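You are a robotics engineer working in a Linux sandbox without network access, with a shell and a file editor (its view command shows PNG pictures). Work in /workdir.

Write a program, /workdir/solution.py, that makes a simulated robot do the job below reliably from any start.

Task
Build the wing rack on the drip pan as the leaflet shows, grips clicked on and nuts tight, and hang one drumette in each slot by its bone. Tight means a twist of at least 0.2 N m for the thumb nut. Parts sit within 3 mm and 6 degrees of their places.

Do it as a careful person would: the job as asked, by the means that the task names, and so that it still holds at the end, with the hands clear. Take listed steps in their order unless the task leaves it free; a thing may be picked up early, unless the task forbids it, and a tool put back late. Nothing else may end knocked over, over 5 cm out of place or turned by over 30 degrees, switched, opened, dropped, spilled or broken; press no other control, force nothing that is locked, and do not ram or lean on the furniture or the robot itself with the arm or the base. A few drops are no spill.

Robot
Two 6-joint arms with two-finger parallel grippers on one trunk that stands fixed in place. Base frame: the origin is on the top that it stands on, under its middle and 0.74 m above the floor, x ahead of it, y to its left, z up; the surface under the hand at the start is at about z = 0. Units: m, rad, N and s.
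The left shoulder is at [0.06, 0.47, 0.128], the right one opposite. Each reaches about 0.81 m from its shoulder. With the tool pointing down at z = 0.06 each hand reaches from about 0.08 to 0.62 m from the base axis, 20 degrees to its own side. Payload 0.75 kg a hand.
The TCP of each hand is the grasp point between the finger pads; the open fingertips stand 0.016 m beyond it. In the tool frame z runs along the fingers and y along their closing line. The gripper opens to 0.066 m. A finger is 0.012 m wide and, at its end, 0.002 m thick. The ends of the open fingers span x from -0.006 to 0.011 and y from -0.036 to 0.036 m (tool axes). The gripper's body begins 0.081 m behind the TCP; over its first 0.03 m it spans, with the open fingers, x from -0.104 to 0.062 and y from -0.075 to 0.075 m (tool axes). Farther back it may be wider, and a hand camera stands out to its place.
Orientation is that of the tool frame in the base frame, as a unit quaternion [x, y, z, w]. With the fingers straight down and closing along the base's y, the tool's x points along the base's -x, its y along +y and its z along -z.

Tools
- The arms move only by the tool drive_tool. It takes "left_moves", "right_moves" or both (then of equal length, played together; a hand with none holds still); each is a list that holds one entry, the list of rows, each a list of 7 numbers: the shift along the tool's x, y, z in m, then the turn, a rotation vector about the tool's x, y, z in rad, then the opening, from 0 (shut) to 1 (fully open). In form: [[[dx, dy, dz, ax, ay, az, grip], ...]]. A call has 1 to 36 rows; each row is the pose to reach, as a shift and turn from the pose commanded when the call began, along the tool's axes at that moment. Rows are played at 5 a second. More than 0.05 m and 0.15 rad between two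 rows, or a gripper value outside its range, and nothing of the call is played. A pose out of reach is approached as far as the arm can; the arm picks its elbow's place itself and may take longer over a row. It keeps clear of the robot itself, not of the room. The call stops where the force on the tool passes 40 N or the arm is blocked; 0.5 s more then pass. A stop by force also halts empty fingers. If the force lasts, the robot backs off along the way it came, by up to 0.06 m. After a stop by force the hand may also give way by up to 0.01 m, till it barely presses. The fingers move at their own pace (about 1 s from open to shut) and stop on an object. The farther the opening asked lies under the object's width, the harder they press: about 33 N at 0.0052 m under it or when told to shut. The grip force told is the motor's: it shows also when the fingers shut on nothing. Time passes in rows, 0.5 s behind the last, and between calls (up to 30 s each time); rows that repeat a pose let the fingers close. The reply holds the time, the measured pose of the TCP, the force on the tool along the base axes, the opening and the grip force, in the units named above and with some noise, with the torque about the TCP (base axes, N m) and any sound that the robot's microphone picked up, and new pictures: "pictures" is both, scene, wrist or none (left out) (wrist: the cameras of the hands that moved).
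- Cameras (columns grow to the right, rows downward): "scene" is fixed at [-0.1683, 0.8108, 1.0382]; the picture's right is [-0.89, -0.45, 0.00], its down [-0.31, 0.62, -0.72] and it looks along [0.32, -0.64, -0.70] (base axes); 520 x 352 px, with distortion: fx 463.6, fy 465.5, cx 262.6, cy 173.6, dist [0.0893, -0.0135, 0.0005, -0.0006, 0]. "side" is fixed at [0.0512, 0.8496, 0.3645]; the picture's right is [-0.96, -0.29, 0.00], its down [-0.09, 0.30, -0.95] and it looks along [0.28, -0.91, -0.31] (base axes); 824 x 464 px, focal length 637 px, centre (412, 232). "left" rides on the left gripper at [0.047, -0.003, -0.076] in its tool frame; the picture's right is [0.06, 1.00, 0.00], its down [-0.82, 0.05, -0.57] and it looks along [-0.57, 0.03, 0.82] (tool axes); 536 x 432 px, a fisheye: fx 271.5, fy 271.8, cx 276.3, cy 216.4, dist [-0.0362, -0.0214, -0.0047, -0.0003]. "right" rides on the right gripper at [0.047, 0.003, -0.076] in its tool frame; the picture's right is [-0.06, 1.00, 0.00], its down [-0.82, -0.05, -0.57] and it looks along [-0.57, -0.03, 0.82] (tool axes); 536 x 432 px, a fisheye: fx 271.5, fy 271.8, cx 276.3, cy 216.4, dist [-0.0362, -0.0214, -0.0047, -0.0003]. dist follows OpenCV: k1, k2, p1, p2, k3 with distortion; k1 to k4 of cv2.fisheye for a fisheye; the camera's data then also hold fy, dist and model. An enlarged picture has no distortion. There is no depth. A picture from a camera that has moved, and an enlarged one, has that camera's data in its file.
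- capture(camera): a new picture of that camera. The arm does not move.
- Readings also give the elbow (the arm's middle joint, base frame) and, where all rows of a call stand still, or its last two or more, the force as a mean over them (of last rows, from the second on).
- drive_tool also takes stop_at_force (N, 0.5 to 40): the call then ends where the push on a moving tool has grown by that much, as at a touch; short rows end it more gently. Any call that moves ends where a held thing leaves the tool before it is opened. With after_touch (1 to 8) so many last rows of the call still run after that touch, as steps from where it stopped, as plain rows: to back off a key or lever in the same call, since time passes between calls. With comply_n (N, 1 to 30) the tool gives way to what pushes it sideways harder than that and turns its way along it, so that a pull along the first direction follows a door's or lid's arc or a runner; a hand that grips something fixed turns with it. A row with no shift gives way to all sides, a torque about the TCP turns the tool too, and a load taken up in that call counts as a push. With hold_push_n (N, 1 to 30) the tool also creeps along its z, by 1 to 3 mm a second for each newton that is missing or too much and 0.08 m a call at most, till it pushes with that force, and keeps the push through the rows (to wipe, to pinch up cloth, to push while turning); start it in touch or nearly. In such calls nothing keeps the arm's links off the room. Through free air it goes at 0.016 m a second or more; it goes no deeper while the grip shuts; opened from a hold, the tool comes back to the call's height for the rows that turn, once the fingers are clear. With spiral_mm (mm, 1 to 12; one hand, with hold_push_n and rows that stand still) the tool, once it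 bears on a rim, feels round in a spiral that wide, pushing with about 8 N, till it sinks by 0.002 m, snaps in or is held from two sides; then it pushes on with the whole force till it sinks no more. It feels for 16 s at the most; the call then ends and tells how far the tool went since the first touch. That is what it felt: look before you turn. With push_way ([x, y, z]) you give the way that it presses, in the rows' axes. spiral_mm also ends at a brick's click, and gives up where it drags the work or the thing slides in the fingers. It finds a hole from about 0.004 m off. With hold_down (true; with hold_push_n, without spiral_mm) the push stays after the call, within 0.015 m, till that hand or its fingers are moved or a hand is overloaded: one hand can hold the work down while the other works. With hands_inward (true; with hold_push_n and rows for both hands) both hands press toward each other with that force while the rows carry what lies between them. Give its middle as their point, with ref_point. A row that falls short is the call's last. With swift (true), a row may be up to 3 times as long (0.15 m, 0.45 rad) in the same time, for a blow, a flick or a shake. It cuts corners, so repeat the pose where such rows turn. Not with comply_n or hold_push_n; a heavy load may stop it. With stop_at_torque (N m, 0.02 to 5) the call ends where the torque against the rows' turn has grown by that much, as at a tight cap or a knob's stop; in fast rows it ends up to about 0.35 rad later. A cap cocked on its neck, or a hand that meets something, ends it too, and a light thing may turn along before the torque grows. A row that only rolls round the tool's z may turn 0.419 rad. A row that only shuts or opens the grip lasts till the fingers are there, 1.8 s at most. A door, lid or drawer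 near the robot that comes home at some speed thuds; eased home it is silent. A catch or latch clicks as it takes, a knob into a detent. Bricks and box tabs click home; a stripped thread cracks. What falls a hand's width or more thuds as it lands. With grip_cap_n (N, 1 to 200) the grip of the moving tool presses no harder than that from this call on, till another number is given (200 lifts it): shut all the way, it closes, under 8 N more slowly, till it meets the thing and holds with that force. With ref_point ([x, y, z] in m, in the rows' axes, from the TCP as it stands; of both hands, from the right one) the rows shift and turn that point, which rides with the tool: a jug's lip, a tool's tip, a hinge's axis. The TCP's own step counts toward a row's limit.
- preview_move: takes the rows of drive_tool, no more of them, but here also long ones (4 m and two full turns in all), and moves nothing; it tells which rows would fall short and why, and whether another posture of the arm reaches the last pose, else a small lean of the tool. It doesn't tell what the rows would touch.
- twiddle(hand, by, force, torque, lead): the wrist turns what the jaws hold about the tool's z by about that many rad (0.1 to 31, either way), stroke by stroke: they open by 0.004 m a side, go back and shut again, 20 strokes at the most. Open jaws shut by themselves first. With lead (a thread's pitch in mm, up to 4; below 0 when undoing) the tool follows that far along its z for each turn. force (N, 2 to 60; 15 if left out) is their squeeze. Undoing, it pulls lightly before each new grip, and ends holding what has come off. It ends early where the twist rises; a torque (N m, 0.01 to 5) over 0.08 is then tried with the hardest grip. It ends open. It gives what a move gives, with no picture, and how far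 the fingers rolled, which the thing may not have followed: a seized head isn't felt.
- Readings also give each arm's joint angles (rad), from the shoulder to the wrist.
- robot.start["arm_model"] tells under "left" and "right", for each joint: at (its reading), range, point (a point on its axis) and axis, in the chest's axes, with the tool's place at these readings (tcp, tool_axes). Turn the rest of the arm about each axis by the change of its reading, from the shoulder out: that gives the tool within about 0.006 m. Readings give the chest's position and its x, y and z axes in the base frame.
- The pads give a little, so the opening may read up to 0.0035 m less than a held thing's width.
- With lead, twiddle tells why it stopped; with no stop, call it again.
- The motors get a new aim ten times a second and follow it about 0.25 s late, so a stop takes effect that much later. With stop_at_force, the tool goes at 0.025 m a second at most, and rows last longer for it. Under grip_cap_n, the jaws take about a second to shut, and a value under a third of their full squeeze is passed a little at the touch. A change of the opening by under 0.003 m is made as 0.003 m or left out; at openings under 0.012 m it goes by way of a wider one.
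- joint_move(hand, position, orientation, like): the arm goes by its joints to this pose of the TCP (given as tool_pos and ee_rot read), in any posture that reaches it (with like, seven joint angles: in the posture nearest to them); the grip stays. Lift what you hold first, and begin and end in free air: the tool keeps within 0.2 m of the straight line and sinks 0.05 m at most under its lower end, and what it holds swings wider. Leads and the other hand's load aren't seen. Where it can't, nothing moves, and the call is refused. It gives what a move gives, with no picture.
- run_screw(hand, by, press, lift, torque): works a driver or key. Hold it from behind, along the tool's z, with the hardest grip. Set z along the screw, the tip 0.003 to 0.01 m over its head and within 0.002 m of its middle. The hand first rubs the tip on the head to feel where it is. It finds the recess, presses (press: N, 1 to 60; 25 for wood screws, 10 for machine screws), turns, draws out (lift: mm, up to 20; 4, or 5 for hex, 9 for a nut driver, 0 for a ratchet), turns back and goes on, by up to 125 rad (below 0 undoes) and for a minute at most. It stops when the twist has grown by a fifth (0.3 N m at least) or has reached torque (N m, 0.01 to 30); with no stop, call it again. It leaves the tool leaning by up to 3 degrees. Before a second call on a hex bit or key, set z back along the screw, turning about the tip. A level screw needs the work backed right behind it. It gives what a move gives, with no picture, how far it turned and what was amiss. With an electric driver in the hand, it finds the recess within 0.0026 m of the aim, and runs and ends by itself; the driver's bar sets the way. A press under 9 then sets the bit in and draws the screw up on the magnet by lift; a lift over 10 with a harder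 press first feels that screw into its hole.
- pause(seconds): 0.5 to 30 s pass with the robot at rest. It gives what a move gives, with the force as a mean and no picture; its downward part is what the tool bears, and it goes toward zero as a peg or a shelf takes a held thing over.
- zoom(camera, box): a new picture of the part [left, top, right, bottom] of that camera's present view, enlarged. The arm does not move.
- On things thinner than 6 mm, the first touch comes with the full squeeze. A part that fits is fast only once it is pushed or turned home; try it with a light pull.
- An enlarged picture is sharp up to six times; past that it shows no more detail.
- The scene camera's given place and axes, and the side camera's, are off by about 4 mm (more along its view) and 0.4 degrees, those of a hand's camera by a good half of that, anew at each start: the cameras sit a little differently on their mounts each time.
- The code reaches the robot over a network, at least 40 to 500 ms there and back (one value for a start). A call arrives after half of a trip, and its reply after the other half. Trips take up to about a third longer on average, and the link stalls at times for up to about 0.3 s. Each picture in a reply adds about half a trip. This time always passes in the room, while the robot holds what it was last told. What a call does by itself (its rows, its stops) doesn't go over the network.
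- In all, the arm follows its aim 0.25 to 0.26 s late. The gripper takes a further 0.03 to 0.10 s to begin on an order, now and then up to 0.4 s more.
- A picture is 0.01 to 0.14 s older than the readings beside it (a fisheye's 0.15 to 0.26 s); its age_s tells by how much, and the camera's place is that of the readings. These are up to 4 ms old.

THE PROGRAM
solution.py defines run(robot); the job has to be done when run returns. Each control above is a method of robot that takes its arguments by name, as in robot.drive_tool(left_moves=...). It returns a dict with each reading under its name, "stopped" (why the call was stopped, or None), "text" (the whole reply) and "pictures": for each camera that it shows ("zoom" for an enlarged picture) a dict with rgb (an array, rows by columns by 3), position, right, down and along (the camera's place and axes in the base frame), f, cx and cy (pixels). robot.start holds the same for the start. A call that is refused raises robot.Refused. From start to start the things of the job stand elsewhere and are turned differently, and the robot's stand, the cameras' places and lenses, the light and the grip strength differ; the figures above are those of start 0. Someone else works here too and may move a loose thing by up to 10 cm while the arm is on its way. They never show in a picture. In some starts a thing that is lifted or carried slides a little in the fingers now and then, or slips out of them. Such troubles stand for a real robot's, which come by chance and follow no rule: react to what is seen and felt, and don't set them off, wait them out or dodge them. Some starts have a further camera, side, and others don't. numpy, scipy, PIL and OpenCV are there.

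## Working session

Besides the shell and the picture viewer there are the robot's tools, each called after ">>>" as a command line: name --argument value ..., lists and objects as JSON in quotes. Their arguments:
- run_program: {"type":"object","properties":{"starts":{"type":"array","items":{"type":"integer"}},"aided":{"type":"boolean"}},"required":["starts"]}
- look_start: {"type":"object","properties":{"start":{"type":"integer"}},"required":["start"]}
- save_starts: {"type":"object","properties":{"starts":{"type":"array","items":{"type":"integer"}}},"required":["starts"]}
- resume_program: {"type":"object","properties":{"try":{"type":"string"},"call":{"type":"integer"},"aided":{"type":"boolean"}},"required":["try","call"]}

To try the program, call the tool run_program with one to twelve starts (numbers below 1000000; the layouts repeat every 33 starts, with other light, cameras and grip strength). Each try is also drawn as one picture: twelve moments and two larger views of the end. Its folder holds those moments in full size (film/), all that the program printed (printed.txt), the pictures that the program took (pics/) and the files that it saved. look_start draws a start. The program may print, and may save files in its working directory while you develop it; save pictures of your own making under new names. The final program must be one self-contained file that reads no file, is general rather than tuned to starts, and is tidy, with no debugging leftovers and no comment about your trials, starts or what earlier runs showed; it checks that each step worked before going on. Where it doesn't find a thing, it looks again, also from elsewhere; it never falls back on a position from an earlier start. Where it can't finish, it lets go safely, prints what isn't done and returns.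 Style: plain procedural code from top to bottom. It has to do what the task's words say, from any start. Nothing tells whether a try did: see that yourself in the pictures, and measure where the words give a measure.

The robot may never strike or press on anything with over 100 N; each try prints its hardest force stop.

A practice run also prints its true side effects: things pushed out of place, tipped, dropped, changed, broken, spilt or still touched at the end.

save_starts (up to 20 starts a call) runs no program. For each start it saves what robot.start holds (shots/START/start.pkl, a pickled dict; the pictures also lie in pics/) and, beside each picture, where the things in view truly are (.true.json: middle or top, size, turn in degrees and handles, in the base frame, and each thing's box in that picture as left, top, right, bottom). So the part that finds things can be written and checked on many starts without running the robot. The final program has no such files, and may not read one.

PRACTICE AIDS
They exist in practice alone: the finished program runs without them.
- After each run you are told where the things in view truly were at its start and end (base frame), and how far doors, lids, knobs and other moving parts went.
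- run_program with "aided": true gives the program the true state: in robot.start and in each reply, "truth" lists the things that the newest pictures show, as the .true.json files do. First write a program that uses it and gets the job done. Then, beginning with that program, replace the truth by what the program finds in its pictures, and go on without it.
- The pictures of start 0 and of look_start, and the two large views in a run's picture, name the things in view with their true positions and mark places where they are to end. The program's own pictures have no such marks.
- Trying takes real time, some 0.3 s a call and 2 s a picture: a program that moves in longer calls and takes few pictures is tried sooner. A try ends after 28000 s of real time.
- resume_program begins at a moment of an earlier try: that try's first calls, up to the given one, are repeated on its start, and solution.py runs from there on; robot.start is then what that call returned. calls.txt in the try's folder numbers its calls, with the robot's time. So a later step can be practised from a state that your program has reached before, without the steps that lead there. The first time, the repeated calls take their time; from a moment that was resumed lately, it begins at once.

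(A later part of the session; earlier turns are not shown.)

```bash
cd /workdir && cat src/40_motion.py
```

```text
# ---------------------------------------------------------------- moving an arm
# Poses are true poses. Each is turned into the command that makes the soft, sticky joints stop there.

STIFFNESS = np.array([43.0, 265, 227, 10, 37, 10.4])           # N m per rad
SAG = np.array([0, 3.0, 3.0, 15, 12, 0]) * 1e-3                # rad per N m of the arm's own weight
PLAY = np.array([3.2, 10.5, 6.5, 1.2, 1.2, 5.0]) * 1e-3         # rad lost to friction
FULL_OPENING = 0.066


class Trouble(Exception):
    """A step did not work; it may be tried again."""


class Lost(Trouble):
    def __init__(self, thing):
        super().__init__(f"a {thing['name']} is not where it was")
        self.thing = thing


def call(control, **arguments):
    try:
        reply = getattr(LINK["robot"], control)(**arguments)
    except LINK["robot"].Refused as refusal:
        raise Trouble(f"{control} was refused: {refusal}") from refusal
    if "left_tool_pos" in reply:
        LINK["reading"] = reply
    LINK["heard"] = LINK.get("heard", "") + str(reply.get("heard") or "")
    return reply


def held_by(hand):
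    return next((thing for thing in THINGS if thing["hand"] == hand), None)


def aim_of(hand):
    """The true pose that the hand was last sent to."""
    return forward(hand, ARM[hand]["joints"] + ARM[hand]["offsets"]["value"])[:2]


def slipped_out(hand):
    thing = held_by(hand)
    return thing is not None and opening(hand) < 0.5 * thing["width"]


def command_for(hand, push=None):
    """The pose to command for the wanted joint angles, pushing with this force."""
    arm = ARM[hand]
    push = arm["push"] if push is None else push
    pos, rot, axes, points = forward(hand, arm["joints"] + arm["offsets"]["value"])
    wrist = pos - WRIST_TO_TCP * rot[:, 2]
    weights = ((1, 7.8, 0.3 * points[1] + 0.7 * points[2]), (2, 7.2, 0.37 * points[2] + 0.63 * wrist),
               (4, 7.0, wrist + 0.09 * rot[:, 2]))
    torque = sum(weight * jacobian(axes, points, at)[2] * (np.arange(6) <= last) for last, weight, at in weights)
    extra = SAG * torque + PLAY * arm["way"] + arm["bias"] + push @ jacobian(axes, points, pos)[:3] / STIFFNESS
    return forward(hand, arm["joints"] + extra)[:2]


def take_stock(hand):
    """After a call that ended on its own: go on from where the hand is."""
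    arm = ARM[hand]
    arm.update(joints=read_joints(hand), command=read_pose(hand), way=np.zeros(6), bias=np.zeros(6),
               push=np.zeros(3), in_step=False)


def get_in_step(hand):
    """Give the command anew in the base frame, since rows only tell changes. The hand must be free."""
    if not ARM[hand]["in_step"]:
        pos, rot = command_for(hand)
        call("joint_move", hand=hand, position=pos.tolist(), orientation=Rotation.from_matrix(rot).as_quat().tolist())
        ARM[hand].update(command=(pos, rot), in_step=True)


def play(hand, commands, **options):
    arm, rows, last = ARM[hand], [], ARM[hand]["command"]
    for pos, rot in commands:
        shift, twist = pos - last[0], turn_vector(rot @ last[1].T)
        count = int(max(norm(shift) / 0.049, norm(twist) / 0.148)) + 1
        rows += [nudged(last, np.r_[shift, twist] * (k + 1) / count) for k in range(count)]
        last = pos, rot
    for first in range(0, len(rows), 36):
        steps = [compose(inverse(arm["command"]), pose) for pose in rows[first:first + 36]]
        moves = [[*shift.tolist(), *turn_vector(twist).tolist(), arm["grip"]] for shift, twist in steps]
        reply = call("drive_tool", **{hand + "_moves": [moves]}, **options)
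        arm["command"] = rows[first:first + 36][-1]
        if reply["stopped"]:
            take_stock(hand)
            raise Trouble(f"the {hand} hand was stopped: {reply['stopped']}")
    (pos, rot), aim = tool_pose(hand), aim_of(hand)
    if norm(pos - aim[0]) > 0.04 or norm(turn_vector(rot @ aim[1].T)) > 0.25:
        take_stock(hand)
        get_in_step(hand)
        raise Trouble(f"the {hand} hand did not get to where it was sent")
    if slipped_out(hand):
        raise Trouble(f"the {held_by(hand)['name']} slipped out of the fingers")


def follow(hand, poses, rest=0):
    arm, commands = ARM[hand], []
    for pose in poses:
        joints = solve_joints(hand, pose, arm["joints"] + arm["offsets"]["value"]) - arm["offsets"]["value"]
        arm["way"] = np.clip(arm["way"] + (joints - arm["joints"]) / 0.002, -1, 1)
        arm["joints"] = joints
        commands.append(command_for(hand))
    play(hand, commands + commands[-1:] * rest)


def between(hand, start, end, step, ease=False):
    """Poses on the straight way, turning the way round that the wrist can."""
    (yaw, lean), (end_yaw, end_lean) = yaw_and_lean(start[1]), yaw_and_lean(end[1])
    swing = wrap((end_yaw - roll_of(hand, end)) - (yaw - roll_of(hand, start)))
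    change = roll_of(hand, end) - roll_of(hand, start) + swing
    angle = np.hypot(change, norm(end_lean - lean))
    count = int(max(norm(end[0] - start[0]) / step, angle / min(0.14, 8 * step))) + 1
    shares = list(np.arange(1, count + 1) / count)
    if ease:
        shares[-1:] = 1 - np.array([0.45, 0.15, 0]) / count
    return [within_reach(hand, (start[0] + share * (end[0] - start[0]),
                                turn(lean + share * (end_lean - lean)) @ pointing_down(yaw + share * change)))
            for share in shares]


def move(hand, pose, step=0.012, rest=0):
    follow(hand, between(hand, aim_of(hand), pose, step, ease=step > 0.005), rest)


def rise(hand, height, step=0.012):
    move(hand, raised(aim_of(hand), height), step)


def settle(hand, tolerance=1.2 * MM, height=3 * MM, tip=None, roll=0.009):
    """Correct until the tip (a point in the tool frame) is this near its aim.

    The heavy joints stick, so the last millimetres sideways are made up with the wrist.
    """
    arm, tip = ARM[hand], np.zeros(3) if tip is None else tip
    for attempt in range(8):
        joints = read_joints(hand)
        pos, rot, axes, points = forward(hand, joints + arm["offsets"]["value"])
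        rates, error = jacobian(axes, points, pos + rot @ tip)[:3], arm["joints"] - joints
        miss = rates @ error
        stretch = jacobian(axes, points, pos - WRIST_TO_TCP * rot[:, 2])[:2, 1:3] @ error[1:3]
        heavy = abs(miss[2]) > height or norm(stretch) > 3 * MM
        step = error * [abs(error[0]) > 0.004, heavy, heavy, 0, 0, abs(error[5]) > roll]
        if abs(miss[2]) < height and norm(miss[:2]) < tolerance and (attempt > 2 or not step.any()):
            break
        arm["way"] = np.where(np.abs(step) > 0.002, np.sign(step), arm["way"])
        step *= 0.8
        step[3:5] = np.linalg.lstsq(rates[:2, 3:5], (miss - rates @ step)[:2], rcond=0.05)[0]
        step[3:5] *= 0.6 + 0.4 * ramp(norm(step[3:5]), 0.005, 0.015)
        arm["bias"] = np.clip(arm["bias"] + step, -0.025, 0.025)
        play(hand, [command_for(hand)] * 2)
    return miss


def press(hand, force):
    """Build up a downward push from where the hand is aimed, or take it back."""
    start, end = ARM[hand]["push"], -force * UP
    ARM[hand]["push"], rows = end, int(norm(end - start) / 4) + 1
    if norm(end - start):
        play(hand, [command_for(hand, start + min(row / rows, 1) * (end - start)) for row in range(1, rows + 2)])


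def set_grip(hand, width, **options):
    ARM[hand]["grip"] = float(np.clip(width / FULL_OPENING, 0, 1))
    play(hand, [ARM[hand]["command"]], **options)


def roll(hand, angle, width, step=0.41, **options):
    """Set the opening, then roll the tool about its own axis. Tells why it was stopped, if it was."""
    arm = ARM[hand]
    arm["grip"] = width / FULL_OPENING
    rows = [[0, 0, 0, 0, 0, float(part), arm["grip"]] for part in np.linspace(0, angle, int(abs(angle) / step) + 2)]
    stopped = call("drive_tool", **{hand + "_moves": [rows]}, **options)["stopped"]
    sense = np.sign(arm["model"]["axis"][5] @ arm["model"]["rot"][:, 2])
    arm.update(joints=arm["joints"] + [0, 0, 0, 0, 0, sense * angle], command=turned_by(arm["command"], angle))
    if stopped:
        take_stock(hand)
    return stopped


# ---------------------------------------------------------------- keeping clear

def gap_to(points, shape):
    return min((points @ planes[:, :3].T + planes[:, 3]).max(1).min() for planes in shape["solids"])


def surroundings(hand, ignore=(), alone=False):
    """What this hand may run into, as (pose, shape)."""
    found = [(pose_of(thing), thing["shape"]) for thing in THINGS
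             if thing["value"] is not None and thing["hand"] != hand and not any(thing is one for one in ignore)]
    return found + FIXTURES + [(tool_pose(other(hand)), shape) for shape in (HAND_BODY, fingers_shape(66)) if not alone]


def least_gap(parts, things, enough=0.03):
    """The least gap between two lists of (pose, shape)."""
    least = enough
    for (pos, rot), shape in parts:
        points = shape["bulk"] @ rot.T + pos
        low, high = points.min(0) - least, points.max(0) + least
        for (at, axes), solid in things:
            if norm(np.clip(at, low, high) - at) < solid["size"]:
                near = solid["bulk"] @ axes.T + at
                if (near.min(0) < high).all() and (near.max(0) > low).all():
                    least = min(least, gap_to((near - pos) @ rot, shape), gap_to((points - at) @ axes, solid))
    return least


def clearance(pose, width, things, load=None, enough=0.03):
    """The least gap between the hand at this pose, with its load (pose in the hand, shape), and the things."""
    parts = [(pose, HAND_BODY), (pose, fingers_shape(round(width / MM)))]
    return least_gap(parts + ([(compose(pose, load[0]), load[1])] if load else []), things, enough)


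def posture_cost(hand, pose, width, lift=0.0):
    """How awkward it is for the arm to stand here, over the bare table, and to rise by lift."""
    tips, body = lowest_of(pose, fingers_shape(round(width / MM))), lowest_of(pose, HAND_BODY)
    if tips < 0.001 or body < 0.008 or not can_reach(hand, pose) or not can_reach(hand, raised(pose, lift)):
        return np.inf
    spare = min(spare_reach(hand, pose), spare_reach(hand, raised(pose, lift)))
    return (3 * ramp(spare, 0.035, 0) ** 2 + (roll_of(hand, pose) / np.pi) ** 2 + (np.arccos(min(-pose[1][2, 2], 1)) / 0.65) ** 2
            + 2 * ramp(tips, 0.004, 0.001) + 2 * ramp(body, 0.025, 0.008))


def backed_off(pose, distance):
    """The tool pose drawn up so far along the fingers' inner faces."""
    closing = pose[1][:, 1]
    return pose[0] + distance * unit(UP - closing[2] * closing), pose[1]


def crowding_cost(pose, width, things, lift=0.0):
    """How near the hand comes to these things when it stands here and when it rises by lift."""
    poses = pose, backed_off(pose, lift)
    body = least_gap([(one, HAND_BODY) for one in poses], things, 0.02)
    gap = least_gap([(one, fingers_shape(round(width / MM))) for one in poses], things, min(body, 0.006))
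    return 4 * ramp(gap, 0.006, 0) ** 2 + 40 * ramp(gap, 0.0005, -0.005) + 4 * ramp(body, 0.02, 0) ** 2


def cheapest(options, further_cost, limit=15.0):
    """The option whose cost is least once the further cost, which is slow to reckon, is added. None if none will do."""
    best = None
    for option in sorted(options, key=lambda option: option["cost"]):
        cost = option["cost"] + further_cost(option) if option["cost"] < limit else limit
        if cost < limit:
            best, limit = dict(option, cost=cost), cost
    return best


def travel(hand, goal, rest=2):
    """Go to a pose in free air, as high over the things as need be."""
    arm, thing = ARM[hand], held_by(hand)
    start, goal, things = aim_of(hand), within_reach(hand, goal), surroundings(hand)
    load, width = thing and (thing["value"], thing["shape"]), opening(hand)
    hang = start[0][2] - lowest_of(compose(start, load[0]), load[1]) if thing else 0
    lowest = max(hang, 0.02) + (0.11 if norm(flat(goal[0] - start[0])) > 0.08 else 0)
    step, routes = 0.025 if thing else 0.04, []
    ends = [clearance(pose, width, things, load) for pose in (start, goal)]
    for height in lowest + np.arange(0, 0.25, 0.03):
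        over = [within_reach(hand, raised(pose, max(0, height - pose[0][2]))) for pose in (start, goal)]
        stops = [start] + [pose for pose, end in zip(over, (start, goal)) if pose[0][2] > end[0][2] + MM] + [goal]
        legs = list(zip(stops, stops[1:]))
        short = max(min(0.025, *(gap + 0.25 * norm(pose[0] - end[0]) for gap, end in zip(ends, (start, goal))))
                    - clearance(pose, width, things, load) for a, b in legs for pose in between(hand, a, b, 0.03))
        routes.append((short, height, legs))
        if short < 4 * MM:
            break
    legs = min(routes, key=lambda route: route[0] + 0.02 * route[1])[2]
    arm["bias"] = np.zeros(6)
    follow(hand, [pose for a, b in legs for pose in between(hand, a, b, step, ease=True)], rest)
    get_in_step(hand)


def park(hand):
    """Rest the hand beside its own shoulder, out of the other's way."""
    place = np.array([0.3, 0.45 * side_of(hand), 0.27])
    if norm(aim_of(hand)[0] - place) > 0.05:
        travel(hand, (place, pointing_down(0)), rest=0)


# ---------------------------------------------------------------- taking pictures

def viewpoint(hand, point, yaw, distance, pitch, off):
    """The tool pose whose camera sees the point so far off the fingers' direction."""
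    rot = pointing_down(yaw, pitch)
    camera = point - distance * rot @ [-np.sin(off), 0, np.cos(off)]
    return camera - rot @ ARM[hand]["mount"]["value"][0], rot


def wide_view(hand):
    return make_view(hand, call("capture", camera=hand)["pictures"][hand])


def close_view(hand, points, margin=12):
    """An enlarged picture of these points, or the whole one if they spread too far."""
    arm = ARM[hand]
    pos, rot = compose(tool_pose(hand), arm["mount"]["value"])
    pixels = to_pixels(arm["lens"], (np.array(points) - pos) @ rot)
    middle, half = (pixels.max(0) + pixels.min(0)) / 2, np.maximum(np.ptp(pixels, axis=0) / 2 + margin, 36)
    corners = np.clip([middle - half, middle + half], 0, arm["size"])
    if half.max() > 150 or np.ptp(corners, axis=0).min() < 30:
        return wide_view(hand)
    return make_view(hand, call("zoom", camera=hand, box=corners.astype(int).ravel().tolist())["pictures"]["zoom"])
```

```bash
cd /workdir && cat src/45_setup.py src/50_find.py
```

```text
def set_up(robot):
    start = robot.start
    LINK.update(robot=robot, reading=start)
    BELIEF.update(cov=np.zeros((0, 0)), estimates=[])
    THINGS.clear()
    chest, level = np.array(start["chest position"]), np.eye(3)
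    for hand in HANDS:
        given, picture = start["arm_model"][hand], start["pictures"][hand]
        model = dict(at=np.array(given["at"])[JOINTS], axis=unit(np.array(given["axis"])[JOINTS]),
                     point=np.array(given["point"])[JOINTS] + chest, tcp=np.array(given["tcp"]) + chest,
                     rot=orthonormal(np.array(given["tool_axes"]).T), range=np.array(given["range"])[JOINTS].T)
        mount = compose(inverse(read_pose(hand)), camera_pose(picture))
        ARM[hand] = dict(model=model, given_mount=mount, grip=1.0, table=[], size=picture["rgb"].shape[1::-1],
                         lens={key: picture[key] for key in ("f", "fy", "cx", "cy", "dist", "model")},
                         offsets=new_estimate([0.02, 0.015, 0.02, 0.035, 0.04, 0.035], value=np.zeros(6)),
                         mount=new_estimate(spread(2.5, 2.5, 0.3, 0.3), value=mount))
        take_stock(hand)
    for name, count in dict(pan=1, leaflet=1, grip=2, cup=1, post=2, plate=1, nut=2, drumette=12).items():
        for _ in range(count):
            new_thing(name, SHAPES[name])
    pole = plain_shape(lathe([(50, 0), (50, 45), (24, 110)], 12), lathe([(24, 0), (24, 700)], 12))
    base = plain_shape(lathe([(110, 0), (110, 20), (65, 80), (65, 170)], 12))
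    FIXTURES[:] = [((np.zeros(3), level), pole)] + [((flat(shoulder(hand)), level), base) for hand in HANDS]
# ---------------------------------------------------------------- finding things

CELL = 2.5 * MM
TABLE = np.stack(np.meshgrid(np.arange(-0.1, 0.72, CELL), np.arange(-0.7, 0.7, CELL), 0.0, indexing="ij"), -1)[:, :, 0]


def free_of_hands(view):
    """Which pixels show the table and its things, rather than the robot, the rack, the leaflet or the lens's rim."""
    if "free" not in view:
        height, width = view["image"].shape[:2]
        pixels = np.stack(np.meshgrid(np.arange(2, width, 4), np.arange(2, height, 4)), -1)
        pos, rot = eye(view)
        rays = to_rays(view["lens"], pixels.reshape(-1, 2)) @ rot.T
        ends = pos + rays * ((pos[2] - 0.01) / np.maximum(-rays[:, [2]], 0.1))
        solids = [solid for solid in blockers(view) if solid[0] is None or solid[0]["name"] == "leaflet" or solid[0]["seat"]]
        free = ~hidden(ends, pos, solids).reshape(pixels.shape[:2]) & in_picture(view, pixels)
        view["free"] = cv2.resize(cv2.erode(free.astype(np.float32), np.ones((3, 3))), (width, height))
    return view["free"]


def colours(view):
    """Lightness, redness and blueness of every pixel, as logarithms."""
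    logs = np.log(view["image"] + 8)
    return np.dstack([logs[..., 1], logs[..., 0] - logs[..., 1], logs[..., 2] - logs[..., 1]])


def learn_table_colour(view):
    usable = colours(view)[(free_of_hands(view) > 0.5) & (view["image"].max(2) < 250)]
    ARM[view["hand"]]["table"].append(np.median(usable[usable[:, 0] > np.percentile(usable[:, 0], 65)], axis=0))


def tint_of(name, view):
    """How much each pixel looks like this kind, by its colour relative to the bare table."""
    relative = colours(view) - np.median(ARM[view["hand"]]["table"], axis=0)
    return TINTS[name](*np.moveaxis(relative, 2, 0)).astype(np.float32)


TINTS = dict(
    pan=lambda light, red, blue: ramp(light, -0.2, -0.5) * ramp(blue - red, -0.05, 0.1),
    grip=lambda light, red, blue: ramp(red, 0.45, 0.7) * ramp(red + blue, 0.25, 0.5),
    nut=lambda light, red, blue: ramp(light, -0.7, -1.1) * ramp(red - blue, 0.45, 0.25),
    drumette=lambda light, red, blue: ramp(red, 0.2, 0.35) * ramp(red + blue, -0.25, -0.1) * ramp(red + blue, 0.5, 0.3))
BLOTS = dict(pan=(10, 154, 84, 24), grip=(14, 32, 9, 8), nut=(14, 11, 11, 8), drumette=(27, 14, 14, 12))


def sight_weights(view, height):
    """How well the view shows each cell of the table's grid at this height, and at which pixel."""
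    points, camera = TABLE + height * UP, eye(view)
    pixels = project(view, points, camera)
    way = camera[0] - points
    distance = np.linalg.norm(way, axis=2)
    weight = (way[..., 2] / distance).clip(0) ** 4 / np.maximum(distance / 0.3, 0.7)
    return (weight * (sample(free_of_hands(view), pixels) > 0.5) * in_picture(view, pixels)).astype(np.float32), pixels


def peaks(score, kinds, count, apart):
    """The best cells of a score map, as (score, position, which kind of pattern scored there)."""
    score, found = score.copy(), []
    for _ in range(count):
        at = np.unravel_index(score.argmax(), score.shape)
        found.append((score[at], TABLE[at], kinds[at]))
        score[np.linalg.norm(TABLE - TABLE[at], axis=2) < apart] = -1
    return found


def blot_scores(name, views, yaws):
    """For each cell, how well a blot of this thing's colour and size fits there, and at which of the yaws."""
    height, length, width, border = np.array(BLOTS[name]) * MM
    total, weights = 0, 0.03
    for view in views:
        weight, pixels = sight_weights(view, height)
        total, weights = total + weight * (2 * sample(tint_of(name, view), pixels) - 1), weights + weight
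    half = int((np.hypot(length, width) + border) / CELL) + 1
    grid, scores = np.stack(np.mgrid[-half:half + 1, -half:half + 1], -1) * CELL, []
    for yaw in yaws:
        outside = (np.abs(grid @ spin(yaw)[:2, :2]) - (length, width)).max(2)
        core, rim = outside < 0, (outside > CELL) & (outside < CELL + border)
        pattern = 0.6 * core / core.sum() - 0.4 * rim / rim.sum()
        scores.append(cv2.filter2D(total / weights, -1, pattern.astype(np.float32), borderType=cv2.BORDER_CONSTANT))
    return np.max(scores, 0), np.argmax(scores, 0)


def slopes_at(view, pixels):
    """How fast the logarithm of each colour changes to the right and downward at these pixels."""
    if "slopes" not in view:
        logs = cv2.GaussianBlur(np.log(view["image"] + 12), (0, 0), 0.8)
        view["slopes"] = [cv2.Sobel(logs, -1, dx, 1 - dx, scale=1000).astype(np.int16) for dx in (1, 0)]
    return [sample(slope, pixels) / np.float32(8000) for slope in view["slopes"]]


def outline_scores(shape, views, poses, allowed):
    """For each allowed cell, how well this shape's edges show if it is there, and at which of the poses."""
    block, sights = 14, [sight_weights(view, poses[0][0][2] + 0.02)[0] for view in views]
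    best, best_pose = np.full(allowed.shape, -1.0), np.zeros(allowed.shape, int)
    for i, j in np.unique(np.argwhere(allowed) // block, axis=0) * block:
        cells = np.s_[i:i + block, j:j + block]
        ranking = np.argsort([-sight[cells].mean() for sight in sights])
        for number, (shift, rot) in enumerate(poses):
            places = TABLE[cells].reshape(-1, 3) + shift
            probe = dict(shape=shape, value=(places.mean(0), rot), hand=None)
            total, count = 0, 20
            for view in (views[k] for k in ranking[:4]):
                own, _, normals, cues = expected_edges(view, probe, solids_of(probe, probe["value"], shape))
                if len(own):
                    pick = np.linspace(0, len(own) - 1, min(len(own), 70)).astype(int)
                    pixels = project(view, places[:, None] + own[pick] @ rot.T)
                    seen = sample(free_of_hands(view), pixels) * in_picture(view, pixels)
                    (dx, dy), (nx, ny) = slopes_at(view, pixels), normals[pick].T[..., None]
                    across, along = dx * nx + dy * ny, np.abs(dx * ny - dy * nx).mean(2)
                    across = np.where(cues[pick].any(1), (across * cues[pick]).sum(2), np.abs(across).mean(2)).clip(0)
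                    total, count = total + (seen * (across - along) / (across + along + 0.03)).sum(1), count + seen.sum(1)
            score = (total / count + np.zeros(len(places))).reshape(best[cells].shape)
            best_pose[cells] = np.where(score > best[cells], number, best_pose[cells])
            best[cells] = np.maximum(score, best[cells])
    return best, best_pose


def area(x, y):
    return (TABLE[..., 0] > x[0]) & (TABLE[..., 0] < x[1]) & (TABLE[..., 1] > y[0]) & (TABLE[..., 1] < y[1])


def around(point, radius):
    return np.linalg.norm(TABLE - flat(point), axis=2) < radius


EVERYWHERE = area((-0.07, 0.69), (-0.68, 0.68))
# half sizes of the patch round each kind in which no other thing's middle can stand
FOOTPRINTS = dict(pan=(160, 92), grip=(36, 14), cup=(26, 26), post=(20, 20), plate=(150, 52), nut=(18, 18),
                  drumette=(26, 26), leaflet=(112, 220))
# per kind: the height it stands at, how unsure that, its lean and yaw are, its yaws, its least score and share of edges
STANDING = dict(pan=(0, 0.2, 0.1, 4, range(-40, 41, 4), 0.5, 0.3), leaflet=(-3, 1, 0.3, 0.5, [0], 0.25, 0.4),
                grip=(5, 4, 4, 6, range(0, 180, 10), 0.55, 0.33), cup=(0, 0.5, 0.2, 0, [0], 0.25, 0.33),
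                post=(8, 1, 0.7, 5, [0], 0.15, 0.36), plate=(20, 1.5, 0.3, 2, range(-12, 13, 4), 0.25, 0.4),
                nut=(5, 4, 3, 0, [0], 0.4, 0.4), drumette=(5, 1.5, 1.5, 10, [0], 0.2, 0.3))
# per kind: the tilts at which it may lie or lean, and in what steps to try the direction
LYING = dict(nut=((40, 65, 90, 180), 45), cup=((18, 90, 180), 45), post=((90,), 15), drumette=((97,), 20), plate=((0,), 8))
FALLEN = spread(5, 3, 10, 9)


def postures(name, yaw):
    """The orientations, other than the usual one, in which a kind may come to rest."""
    if name == "grip":
        return [spin(yaw) @ turn([roll * DEG, 0, 0]) for roll in (90, -90, 30, -30, 60, -60, 180)]
    tilts, step = LYING.get(name, ((), 1))
    return [tilted(toward * DEG, tilt * DEG) for tilt in tilts for toward in range(0, {0: 180, 180: 1}.get(tilt, 360), step)]


def unclaimed(thing):
    """The cells where this thing may be, given where the others are."""
    free = EVERYWHERE.copy()
    for (pos, _), shape in FIXTURES[:3]:
        free &= np.linalg.norm(TABLE - pos, axis=2) > shape["bulk"][:, 0].max() + 0.008
    for one in THINGS:
        if one is not thing and one["value"] is not None and not one["hand"] and not one["seat"]:
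            if one["name"] != "pan" or thing["name"] in ("cup", "nut") and not thing["plan"]:
                middle = spot_on(one, 0.1) if one["name"] == "leaflet" else middle_of(one)
                free &= (np.abs((TABLE - middle) @ spin(heading(one)))[..., :2] > np.array(FOOTPRINTS[one["name"]]) * MM).any(2)
    return free


def best_views(views, point, count):
    def worth(view):
        camera = eye(view)
        pixels = project(view, point + 0.025 * np.array([[1, 0, 0], [-1, 0, 0], [0, 1, 0], [0, -1, 0], [0, 0, 1]]), camera)
        seen = sample(free_of_hands(view), pixels[None])[0] * in_picture(view, pixels)
        return seen.mean() ** 2 * unit(camera[0] - point)[2] / norm(camera[0] - point)
    return [view for view in sorted(views, key=worth, reverse=True)[:count] if worth(view) > 0]


def spot(things, views, region, fallen=False):
    """Find things of one kind in these views, upright or else fallen. Returns those that were not found."""
    name, missing = things[0]["name"], list(things)
    height, z, lean, turned, yaws, least_score, least_share = STANDING[name]
    level = (4 if fallen else height) * MM * UP
    sigma = FALLEN if fallen else spread(25 if name == "pan" else 5, z, turned, lean)
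    for thing in things:
        thing.update(value=None, hand=None, shape=SHAPES[name], inspected=not fallen and name not in ("grip", "cup", "nut"))
    allowed, yaws = region & unclaimed(things[0]), np.array(yaws) * DEG
    if name in BLOTS:
        score, best = blot_scores(name, views, yaws)
        patterns = [postures(name, yaw) if fallen else [spin(yaw)] for yaw in yaws]
    else:
        patterns = [[rot] for rot in (postures(name, 0) if fallen else map(spin, yaws))]
        score, best = outline_scores(SHAPES[name], views, [resting(SHAPES[name], rot, level) for rot, in patterns], allowed)

    def guesses_at(pos, number):
        return [(resting(SHAPES[name], rot, pos + level), sigma) for rot in patterns[number]]

    def share_at(pos, number):
        set_thing(missing[0], *guesses_at(pos, number)[0])
        share = match(best_views(views, pos + 0.02 * UP, 3), missing[:1])[0]["share"]
        missing[0]["value"] = None
        return share

    places = [peak for peak in peaks(np.where(allowed, score, -1), best, len(things) + 3, 0.026) if peak[0] > least_score]
    if name not in BLOTS:
        places.sort(key=lambda peak: -peak[0] - share_at(*peak[1:]))
    for _, pos, number in places:
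        if missing and unclaimed(missing[0])[tuple(((pos - TABLE[0, 0])[:2] / CELL).round().astype(int))]:
            if fit_best(best_views(views, pos + 0.02 * UP, 3), missing[:1], guesses_at(pos, number), need=least_share):
                missing.pop(0)
            else:
                missing[0]["value"] = None
    return missing


def looks_right(view, thing):
    """Whether a thing's colour shows where it is believed to be."""
    if thing["name"] not in ("grip", "nut", "drumette"):
        return True
    height, length, width, _ = np.array(BLOTS[thing["name"]]) * MM
    points = np.array([spot_on(thing, x * length, y * width, height) for x in (-0.7, -0.35, 0.35, 0.7) for y in (-0.5, 0, 0.5)])
    pixels, solids = project(view, points), [solid for solid in blockers(view) if solid[0] is not thing]
    seen = in_picture(view, pixels) & ~hidden(points, eye(view)[0], solids)
    return seen.sum() < 3 or sample(tint_of(thing["name"], view), pixels[None])[0, seen].mean() > 0.4


def outline_of(thing, low=-1.0, high=1.0):
    pos, rot = pose_of(thing)
    points = thing["shape"]["bulk"]
    return points[(points[:, 2] > low) & (points[:, 2] < high)] @ rot.T + pos


def look_from(hand, point, yaw, distance=0.3, pitch=0.0, off=10 * DEG):
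    """A picture of this point, from farther away if the hand would come near something."""
    things = surroundings(hand)
    for extra in np.arange(0, 0.2, 0.02):
        pose = within_reach(hand, viewpoint(hand, np.array(point, float), yaw, distance + extra, pitch, off))
        if clearance(pose, FULL_OPENING, things, enough=0.05) > 0.04:
            break
    travel(hand, pose)
    return wide_view(hand)


def face_anew(thing, earlier):
    """Bring a free hand's camera to where it sees a thing well, and from another side than in the earlier views."""
    middle, points = middle_of(thing), outline_of(thing)[::3]
    ways = [(view["hand"], unit(flat(eye(view)[0] - middle))) for view in earlier]
    solids = [solid for one in THINGS if one is not thing and one["value"] is not None
              for solid in solids_of(one, pose_of(one), one["shape"])]
    options = []
    for hand, yaw, pitch, far in product(HANDS, ALL_ROUND, (-5, 10, 25), (0, 0.04, 0.1)):
        pose = viewpoint(hand, middle, yaw * DEG, 0.125 + thing["shape"]["size"] + far, pitch * DEG, 20 * DEG)
        camera = compose(pose, ARM[hand]["mount"]["value"])[0]
        alike = sum(6 * max(unit(flat(camera - middle)) @ way, 0) ** 2 + (hand != used) for used, way in ways)
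        if not held_by(hand):
            cost = posture_cost(hand, pose, FULL_OPENING) + alike + 20 * far + 0.5 * (pitch < 0)
            options.append(dict(cost=cost, hand=hand, pose=pose, camera=camera))
    best = cheapest(options, lambda option: 8 * hidden(points, option["camera"], solids).mean() + 20 * ramp(
        clearance(option["pose"], FULL_OPENING, surroundings(option["hand"], alone=True)), 0.025, 0.01), 20)
    if not best:
        raise Trouble(f"no camera gets a good view of the {thing['name']}")
    park(other(best["hand"]))
    ARM[best["hand"]]["grip"] = 1.0
    travel(best["hand"], best["pose"])
    return best["hand"]


def guesses_for(thing):
    """The ways in which a thing may rest where it was last seen, upright first."""
    name, shape, pose = thing["name"], thing["shape"], thing["value"]
    _, z, lean, turned = STANDING[name][:4]
    point = flat(middle_of(thing)) + max(lowest_of(pose, shape), 0.002) * UP
    upright = resting(shape, spin(heading(thing)), point)
    return ([(upright, spread(4, z, turned, 0.3)), (pose, FALLEN)]
            + [(resting(shape, rot, point), FALLEN) for rot in postures(name, heading(thing))])


def straighten(thing):
    """A round thing's own yaw means nothing: choose it so that its y axis is level."""
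    pos, rot = thing["value"]
    if thing["name"] in ("cup", "nut", "drumette") and tilt_of(rot) > 3 * DEG:
        thing.update(value=(pos, tilted(bearing(rot[:, 2]), tilt_of(rot))), shape=SHAPES[thing["name"]])


def inspect(thing):
    """See from two sides how a thing stands or lies."""
    views = []
    for _ in range(2):
        views.append(close_view(face_anew(thing, views), outline_of(thing), 25))
    if not fit_best(views, [thing], guesses_for(thing), sure=1 if thing["name"] == "grip" else 0.55):
        raise Lost(thing)
    straighten(thing)
    note("inspected", thing["name"], thing["value"][0] * 1000, "lean", turn_onto(UP, thing["value"][1][:, 2]) / DEG, "low", lowest_of(thing["value"], thing["shape"]) * 1000)
    thing["inspected"] = True


def calibrate(hand):
    """Learn this arm's joint offsets from views of the pan from several sides. Returns the views."""
    pan, toward, views, good = named("pan")[0], -90 * DEG * side_of(hand), [], 0
    for yaw, pitch, distance, along, across in CALIBRATION_VIEWS * 2:
        centre = np.array([0.33, 0, 0]) if pan["value"] is None else pan["value"][0]
        views.append(look_from(hand, centre + [along, across * side_of(hand), 0], yaw * toward, distance, pitch * DEG))
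        learn_table_colour(views[-1])
        if pan["value"] is not None and fit(views[-1:], [pan], 0.3) or not spot([pan], views[-1:], area((0.1, 0.6), (-0.3, 0.3))):
            good += 1
        if good == len(CALIBRATION_VIEWS):
            return views
    raise Trouble("the pan is not to be seen")


CALIBRATION_VIEWS = [(0.5, 0, 0.33, -0.03, 0.03), (0.9, 15, 0.26, -0.04, 0.03), (1.7, 0, 0.24, 0.0, 0.05),
                     (1.2, 25, 0.2, 0.08, 0.02), (0.0, 15, 0.24, 0.0, 0.05), (-0.6, -10, 0.24, -0.08, 0.05),
                     (0.6, -15, 0.2, -0.1, 0.04), (0.2, 20, 0.27, 0.03, 0.03)]
SURVEY_VIEWS = [(0.47, 0.24, 0, 15), (0.33, 0.25, 0, 0), (0.18, 0.22, 0, 0), (0.03, 0.2, 0, 0), (0.3, 0.38, -90, 0), (0.42, 0.42, 0, 0)]


def survey():
    """Calibrate both arms and find what is to be seen from above."""
    views, pan = [], named("pan")[0]
    for hand in HANDS:
        park(hand)
    for hand in ("right", "left"):
        views += calibrate(hand)
        for x, y, yaw, pitch in SURVEY_VIEWS:
            views.append(look_from(hand, (x, y * side_of(hand), 0), yaw * side_of(hand) * DEG, 0.32, pitch * DEG))
            fit(views[-1:], [pan])
        park(hand)
    x, y, _ = pan["value"][0]
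    for name, region in (("leaflet", area((x + 0.14, x + 0.34), (y - 0.12, y + 0.12))), ("grip", EVERYWHERE), ("drumette", EVERYWHERE),
                         ("plate", area((0.15, 0.5), (y + 0.12, y + 0.32))), ("post", area((0.15, 0.62), (y - 0.33, y - 0.1))),
                         ("nut", EVERYWHERE), ("cup", EVERYWHERE)):
        for view in views:
            view.pop("free", None)
        missing = spot(named(name), views, region)
        if missing and name in ("grip", "nut"):
            spot(missing, views, region, fallen=True)
        note(name, "missing", len(missing), [(t["value"][0] * 1000, round(heading(t) / DEG)) for t in named(name) if t["value"] is not None])
    for thing in THINGS:
        if thing["value"] is None and thing["name"] in ("plate", "post"):
            find_again(thing)
        thing["home"] = thing["value"]
    near, far = sorted((post["value"][0] for post in named("post")), key=lambda pos: pos[0])
    FIXTURES.append((((near + far) / 2, spin(bearing(far - near))), SHAPES["board"]))
    FIXTURES.append((named("plate")[0]["value"], SHAPES["rest"]))


def views_round(centre):
    """Pictures from above of the table round this point, one after the other."""
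    hand = min(HANDS, key=lambda hand: norm(centre - shoulder(hand)) + (held_by(hand) is not None))
    park(other(hand))
    ARM[hand]["grip"] = 1.0
    yaw = bearing(centre - shoulder(hand))
    for ahead, swing in ((0.03, 0), (-0.06, 0), (0, 1.3), (0, -1.3)):
        yield look_from(hand, centre + spin(yaw) @ [ahead, 0, 0], yaw + swing, 0.28, 10 * DEG)


def views_all_over():
    for hand in HANDS:
        park(other(hand))
        for x, y, yaw, pitch in SURVEY_VIEWS + [(0.38, 0.03, -60, 15), (0.15, 0.03, -60, 0)]:
            target = np.array([x, y * side_of(hand), 0]) + RANDOM.uniform(-0.03, 0.03, 3) * [1, 1, 0]
            yield look_from(hand, target, yaw * side_of(hand) * DEG, 0.32, pitch * DEG)


def find_again(thing):
    """Search for a thing round the place where it was last, then all over the table."""
    def found(views, region):
        return not spot([thing], views, region) or len(views) > 3 and not spot([thing], views, region, fallen=True)

    if thing["value"] is not None:
        centre, views = flat(middle_of(thing)), []
        for view in views_round(centre):
            views.append(view)
            if len(views) > 1 and found(views, around(centre, 0.14)):
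                return
    if not found(list(views_all_over()), EVERYWHERE):
        raise Trouble(f"a {thing['name']} is not to be seen")
```

```bash
cd /workdir && cat src/60_handle.py
```

```text
# ---------------------------------------------------------------- choosing a grasp

def hold(height, inset, width, openings, yaws, offsets=(0,), pitches=range(-30, 41, 10), best=0, ahead=3):
    """The ways to take a kind: at what height on it, how far from the fingertips, and so on (mm, degrees, N)."""
    grasps = []
    for yaw in yaws:
        for pitch in pitches:
            for offset in offsets:
                rot = pointing_down(yaw * DEG, pitch * DEG)
                pos = (np.array([offset, 0, height]) - rot @ [ahead, 0, 16 - inset]) * MM
                cost = abs(pitch - best) / 20 + (pitch < 0) * 0.2 + abs(offset) / 8
                grasps += [dict(pose=(pos, rot), pitch=pitch, offset=offset, width=width * MM, opening=wide * MM,
                                cost=cost + (openings[0] - wide) / 8) for wide in openings]
    return sorted(grasps, key=lambda grasp: grasp["cost"])


ALL_ROUND = range(0, 360, 30)
GRASPS = dict(grip=hold(11, 5, 18.3, (34, 25), (0, 180), (0, -20, 20)),
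              cup=hold(21, 7, 45, (62, 54), ALL_ROUND),
              post=hold(88, 10, 16, (34,), (0, 90, 180, 270), best=10),
              plate=hold(13, 7, 6, (24,), (0, 180), pitches=(0, 10, 20)),
              nut=hold(11.5, 6, 26.2, (42, 35), ALL_ROUND, ahead=0.5),
              drumette=hold(75.7, 4.5, 18.5, (38,), ALL_ROUND, best=10),
              pan=hold(9, 3, 56.2, (66,), ALL_ROUND, pitches=(0, 10, 20)))
# the yaws at which each kind looks the same
SYMMETRY = dict(grip=(0, 180), cup=ALL_ROUND, post=(0, 90, 180, 270), plate=(0, 180), nut=ALL_ROUND, drumette=ALL_ROUND, pan=(0,))
IN_HAND = np.array([0.8 * MM, 0.5 * MM, 0.8 * MM, 0.7 * DEG, 1.0 * DEG, 0.7 * DEG])
SLIPPED = np.array([4 * MM, 0.5 * MM, 4 * MM, 1 * DEG, 8 * DEG, 1.5 * DEG])


def stance_cost(hand, pose, width, things, lift):
    """How awkward it is for the hand to stand here and to rise by lift."""
    spare = min(spare_reach(hand, pose), spare_reach(hand, raised(pose, lift)))
    if not can_reach(hand, pose) or spare < 0:
        return np.inf
    gap = min(clearance(raised(pose, height), width, things) for height in (0, lift))
    body = min(clearance(raised(pose, height), None, things) for height in (0, lift))
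    cost = 4 * ramp(gap, 0.006, 0) ** 2 + 40 * ramp(gap, 0.0005, -0.005) + 4 * ramp(body, 0.02, 0) ** 2 + 3 * ramp(spare, 0.035, 0) ** 2
    return cost + (roll_of(hand, pose) / np.pi) ** 2


def plan_move(thing, start, goal, lifts=(0.01, 0.01), suits=None):
    """The hand, grasp and final yaw that take a thing from start to goal most easily; cost is infinite if none does."""
    best = dict(cost=np.inf)
    for hand in HANDS:
        things, known = surroundings(hand, [thing], alone=True), {}

        def cost_at(pose, width, lift):
            key = (*pose[0].round(4), *pose[1].round(2).ravel(), width)
            if key not in known:
                known[key] = stance_cost(hand, pose, width, things, lift)
            return known[key]

        for grasp in GRASPS[thing["name"]]:
            if grasp["cost"] < min(best["cost"], 15):
                taking = grasp["cost"] + cost_at(compose(start, grasp["pose"]), grasp["opening"], lifts[0])
                for yaw in np.array(SYMMETRY[thing["name"]]) * DEG if taking < min(best["cost"], 15) else ():
                    end = compose(turned_by(goal, yaw), grasp["pose"])
                    if suits is None or suits(hand, grasp, end):
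                        cost = taking + cost_at(end, grasp["width"] + 0.006, lifts[1])
                        if cost < min(best["cost"], 15):
                            best = dict(cost=cost, thing=thing, hand=hand, grasp=grasp, yaw=yaw)
    return best


# ---------------------------------------------------------------- taking things up and setting them down

def outline_of(thing, low=-1.0, high=1.0):
    pos, rot = pose_of(thing)
    points = thing["shape"]["bulk"]
    return points[(points[:, 2] > low) & (points[:, 2] < high)] @ rot.T + pos


def match_oval(views, thing):
    """Give a drumette the oval shape that suits these views best."""
    def share(shape):
        thing["shape"] = shape
        return fit(views, [thing])[0]

    if thing["name"] == "drumette":
        thing["shape"] = max(OVAL_DRUMETTES, key=share)


def fit_either(views, things, thing, usual, unusual, need):
    """Fit with the usual uncertainty of one thing, or with the unusual one if that shows clearly better."""
    which, value, shares = [one is thing for one in things].index(True), thing["value"], []
    for sigma in (usual, unusual):
        set_thing(thing, value, sigma, thing["hand"])
        if sigma is usual:
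            match_oval(views, thing)
        shares.append(fit(views, things)[which])
    set_thing(thing, value, unusual if shares[1] > shares[0] + 0.05 else usual, thing["hand"])
    note("either", thing["name"], np.array(shares) * 100)
    return min(fit(views, things, need)) >= need


def examine(hand, thing):
    """See from close by exactly how a thing stands."""
    name, (pos, rot) = thing["name"], thing["value"]
    _, z, lean, turned, _, _, least_share = STANDING[name]
    views = [wide_view(hand) if name in ("plate", "pan") else close_view(hand, outline_of(thing), 22)]
    if name == "pan":
        loosen(thing, spread(3, 0.05, 1, 0.02))
        seen = fit(views, [thing], least_share)[0] >= least_share
    else:
        thing["value"] = pos, spin(heading(thing))
        seen = fit_either(views, [thing], thing, spread(4, z, turned, 0.3), spread(4, z, turned, 1.5 * lean), least_share)
    if not seen or norm(thing["value"][0] - pos) > 0.015 or not looks_right(views[0], thing):
        thing["value"] = pos, rot
        raise Lost(thing)


def hover(hand, thing, grasp):
    """Go to where the open fingers stand well over a thing."""
    park(other(hand))
    ARM[hand]["grip"] = max(grasp["opening"] / FULL_OPENING, 0.8)
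    pose = compose(pose_of(thing), grasp["pose"])
    travel(hand, raised(pose, outline_of(thing)[:, 2].max() - pose[0][2] + 0.051))


def seize(hand, thing, grasp):
    """Come down on a thing and shut the fingers on it."""
    pose = compose(pose_of(thing), grasp["pose"])
    ARM[hand]["grip"] = grasp["opening"] / FULL_OPENING
    move(hand, raised(pose, min(outline_of(thing)[:, 2].max() - pose[0][2] + 0.02, 0.03)))
    settle(hand, 1.5 * MM)
    move(hand, pose, 0.005)
    miss = settle(hand, 0.9 * MM, 1.5 * MM)
    pos, rot = compose(inverse(tool_pose(hand)), pose_of(thing))
    set_grip(hand, 0, grip_cap_n=200)
    note("take", thing["name"], "miss", miss * 1000, "width", opening(hand) * 1000, "force", LINK["reading"][hand + "_gripper_force"], "moved", (tool_pose(hand)[0] - pose[0]) * 1000)
    if not grasp["width"] - 0.005 < opening(hand) < grasp["width"] + 0.003:
        set_grip(hand, grasp["opening"])
        raise Lost(thing)
    square_on = inverse(grasp["pose"])
    pitched = turn_vector(rot @ square_on[1].T) * [0, 1, 0]
    set_thing(thing, (pos * [1, 0, 1], turn(pitched) @ square_on[1]), IN_HAND, hand)
    thing["grasp"] = grasp


def take(hand, thing, grasp):
    hover(hand, thing, grasp)
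    examine(hand, thing)
    seize(hand, thing, grasp)


def tool_for(thing, goal):
    return compose(goal, inverse(thing["value"]))


def rise(hand, height, step=0.012):
    move(hand, raised(aim_of(hand), height), step)


def let_go(hand, margin=8 * MM):
    """Open a little and draw the hand up clear of the thing."""
    thing = held_by(hand)
    press(hand, 0)
    pose = pose_of(thing)
    set_grip(hand, opening(hand) + margin + 2 * MM)
    set_thing(thing, pose, spread(1.5, 1, 1.5, 1))
    rise(hand, outline_of(thing)[:, 2].max() - aim_of(hand)[0][2] + 0.045)
    ARM[hand]["grip"] = 1.0


# ---------------------------------------------------------------- places on the pan

# how far a fitted part may stand from its drawn place
SEAT_PLAY = dict(grip=spread(0.7, 0.5, 1, 1), cup=spread(0.7, 0.5, 0, 0.2), post=spread(0.25, 0.6, 0.7, 0.5),
                 plate=spread(1, 0.7, 0.4, 0.3), nut=spread(1, 1, 0, 0.5), drumette=spread(2, 1.5, 0, 3))


def seat(x=0.0, y=0.0, z=0.0):
    """A place on the pan, in mm."""
    return np.array([x, y, z]) * MM, np.eye(3)


def seat_pose(place):
    return compose(named("pan")[0]["value"], place)


def seated(name):
    return [thing for thing in named(name) if thing["seat"]]


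def carry_along(shift=0.0):
    """Allow for a shift of the pan by so many mm, and put the fitted parts where that leaves them."""
    pan, cov = named("pan")[0], BELIEF["cov"]
    loosen(pan, spread(shift, 0.03 * shift, shift / 3, 0.01 * shift))
    for thing in THINGS:
        if thing["seat"] and not thing["hand"]:
            thing["value"] = seat_pose(thing["seat"])
            lever = twists_of(pan["value"][0] - thing["value"][0], np.eye(3))
            cov[thing["index"], :] = lever @ cov[pan["index"], :]
            cov[:, thing["index"]] = cov[:, pan["index"]] @ lever.T
            loosen(thing, SEAT_PLAY[thing["name"]])


def bearers(name, place):
    """The parts that this kind rests on, or that show best where those are."""
    if name == "nut" and seated("plate"):
        return [post for post in seated("post") if norm(flat(post["seat"][0] - place[0])) < 0.01] + seated("plate")
    return seated("plate") if name == "drumette" else (seated("post") if name == "plate" else []) + named("pan")


def target(name, place):
    """The pose of a place, as the parts that bear it truly stand."""
    parts = bearers(name, place)
    base = parts[-1]
    pos, rot = compose(base["value"], compose(inverse(base["seat"]), place) if base["seat"] else place)
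    tips = sorted((spot_on(post, z=STUD_TOP * MM) for post in parts[:-1]), key=lambda tip: tip[0])
    if len(tips) == 2:
        rot = spin(bearing(tips[1] - tips[0]) - heading(base)) @ rot
    return (flat(np.mean(tips, axis=0)) + pos * UP if tips else pos), rot


def off_target(thing, place):
    """How far a thing is from a place, along the pan's axes."""
    return (pose_of(thing)[0] - target(thing["name"], place)[0]) @ named("pan")[0]["value"][1]


def side_views(hand):
    """Both ends of the rack, seen from beside it."""
    views = []
    for x in (-90, 90):
        middle = seat_pose(seat(x, 0, 90))[0]
        views.append(look_from(hand, middle, bearing(middle - shoulder(hand)), 0.29, 35 * DEG, 20 * DEG))
        views += [close_view(hand, np.vstack([outline_of(post, low=0.07), spot_on(post, z=0.15)]), 25) for post in seated("post")]
    return views


def take_aim(hand, thing, place, height):
    """Hold the thing over its place on the pan, and see exactly how both stand."""
    name = thing["name"]
    pos, rot = raised(tool_for(thing, target(name, place)), height)
    if name == "plate":
        travel(hand, (pos, rot))
        views = [wide_view(hand)] + side_views(other(hand))
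    elif name == "drumette":
        travel(hand, (pos, rot))
        views = [wide_view(hand), close_view(hand, outline_of(thing), 40)]
    else:
        travel(hand, (pos - 0.015 * unit(flat(rot[:, 0])), rot))
        patch = seat_pose(place)[0] + (height - 0.018) * UP + 0.02 * np.array([[1, 1, 0], [1, -1, 0], [-1, 1, 0], [-1, -1, 0]])
        views = [wide_view(hand), close_view(hand, np.vstack([outline_of(thing, high=0.03), patch]))]
    carry_along(1.5)
    if not fit_either(views, [thing, *bearers(name, place)], thing, IN_HAND, SLIPPED, 0.3):
        raise Trouble(f"the pan or the {name} is not where it should be")


def dip(hand, thing, place, depth, roll):
    """Bring the held thing down on the mouth of its place, at this height over its seat. Tells whether it went in."""
    goal = tool_for(thing, target(thing["name"], place))
    press(hand, 0)
    move(hand, raised(goal, depth + 0.005), 0.006)
    miss = settle(hand, 0.6 * MM, 2 * MM, thing["value"][0], roll)
    move(hand, raised(goal, depth - 0.006), 0.003, rest=1)
    if off_target(thing, place)[2] > depth - 0.003:
        note("   first", off_target(thing, place) * 1000)
        press(hand, 4)
    note("enter", thing["name"], "miss", miss * 1000, "off", off_target(thing, place) * 1000, "depth", depth * 1000, "turn", turn_vector(pose_of(thing)[1] @ target(thing["name"], place)[1].T) / DEG)
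    return off_target(thing, place)[2] < depth - 0.003


def lower_into(hand, thing, place, depth, force, roll=0.009):
    """Lower the held thing into its place and press it home."""
    for _ in range(4):
        take_aim(hand, thing, place, depth + 0.018)
        if any(dip(hand, thing, place, depth, roll) for _ in range(2)):
            move(hand, tool_for(thing, target(thing["name"], place)), 0.005)
            press(hand, force)
            note("home", thing["name"], "off", off_target(thing, place) * 1000, LINK["reading"][hand + "_ft_force"])
            if off_target(thing, place)[2] < 0.003:
                return
        press(hand, 0)
        move(hand, raised(tool_for(thing, target(thing["name"], place)), depth + 0.012), 0.005)
    raise Trouble(f"the {thing['name']} does not go into its place")


def set_down(hand, thing, place):
    take_aim(hand, thing, place, 0.03)
    move(hand, raised(tool_for(thing, seat_pose(place)), 0.004), 0.008)
    settle(hand, 1.5 * MM)
    rise(hand, -0.004, 0.003)
    press(hand, 3)
    let_go(hand)
```

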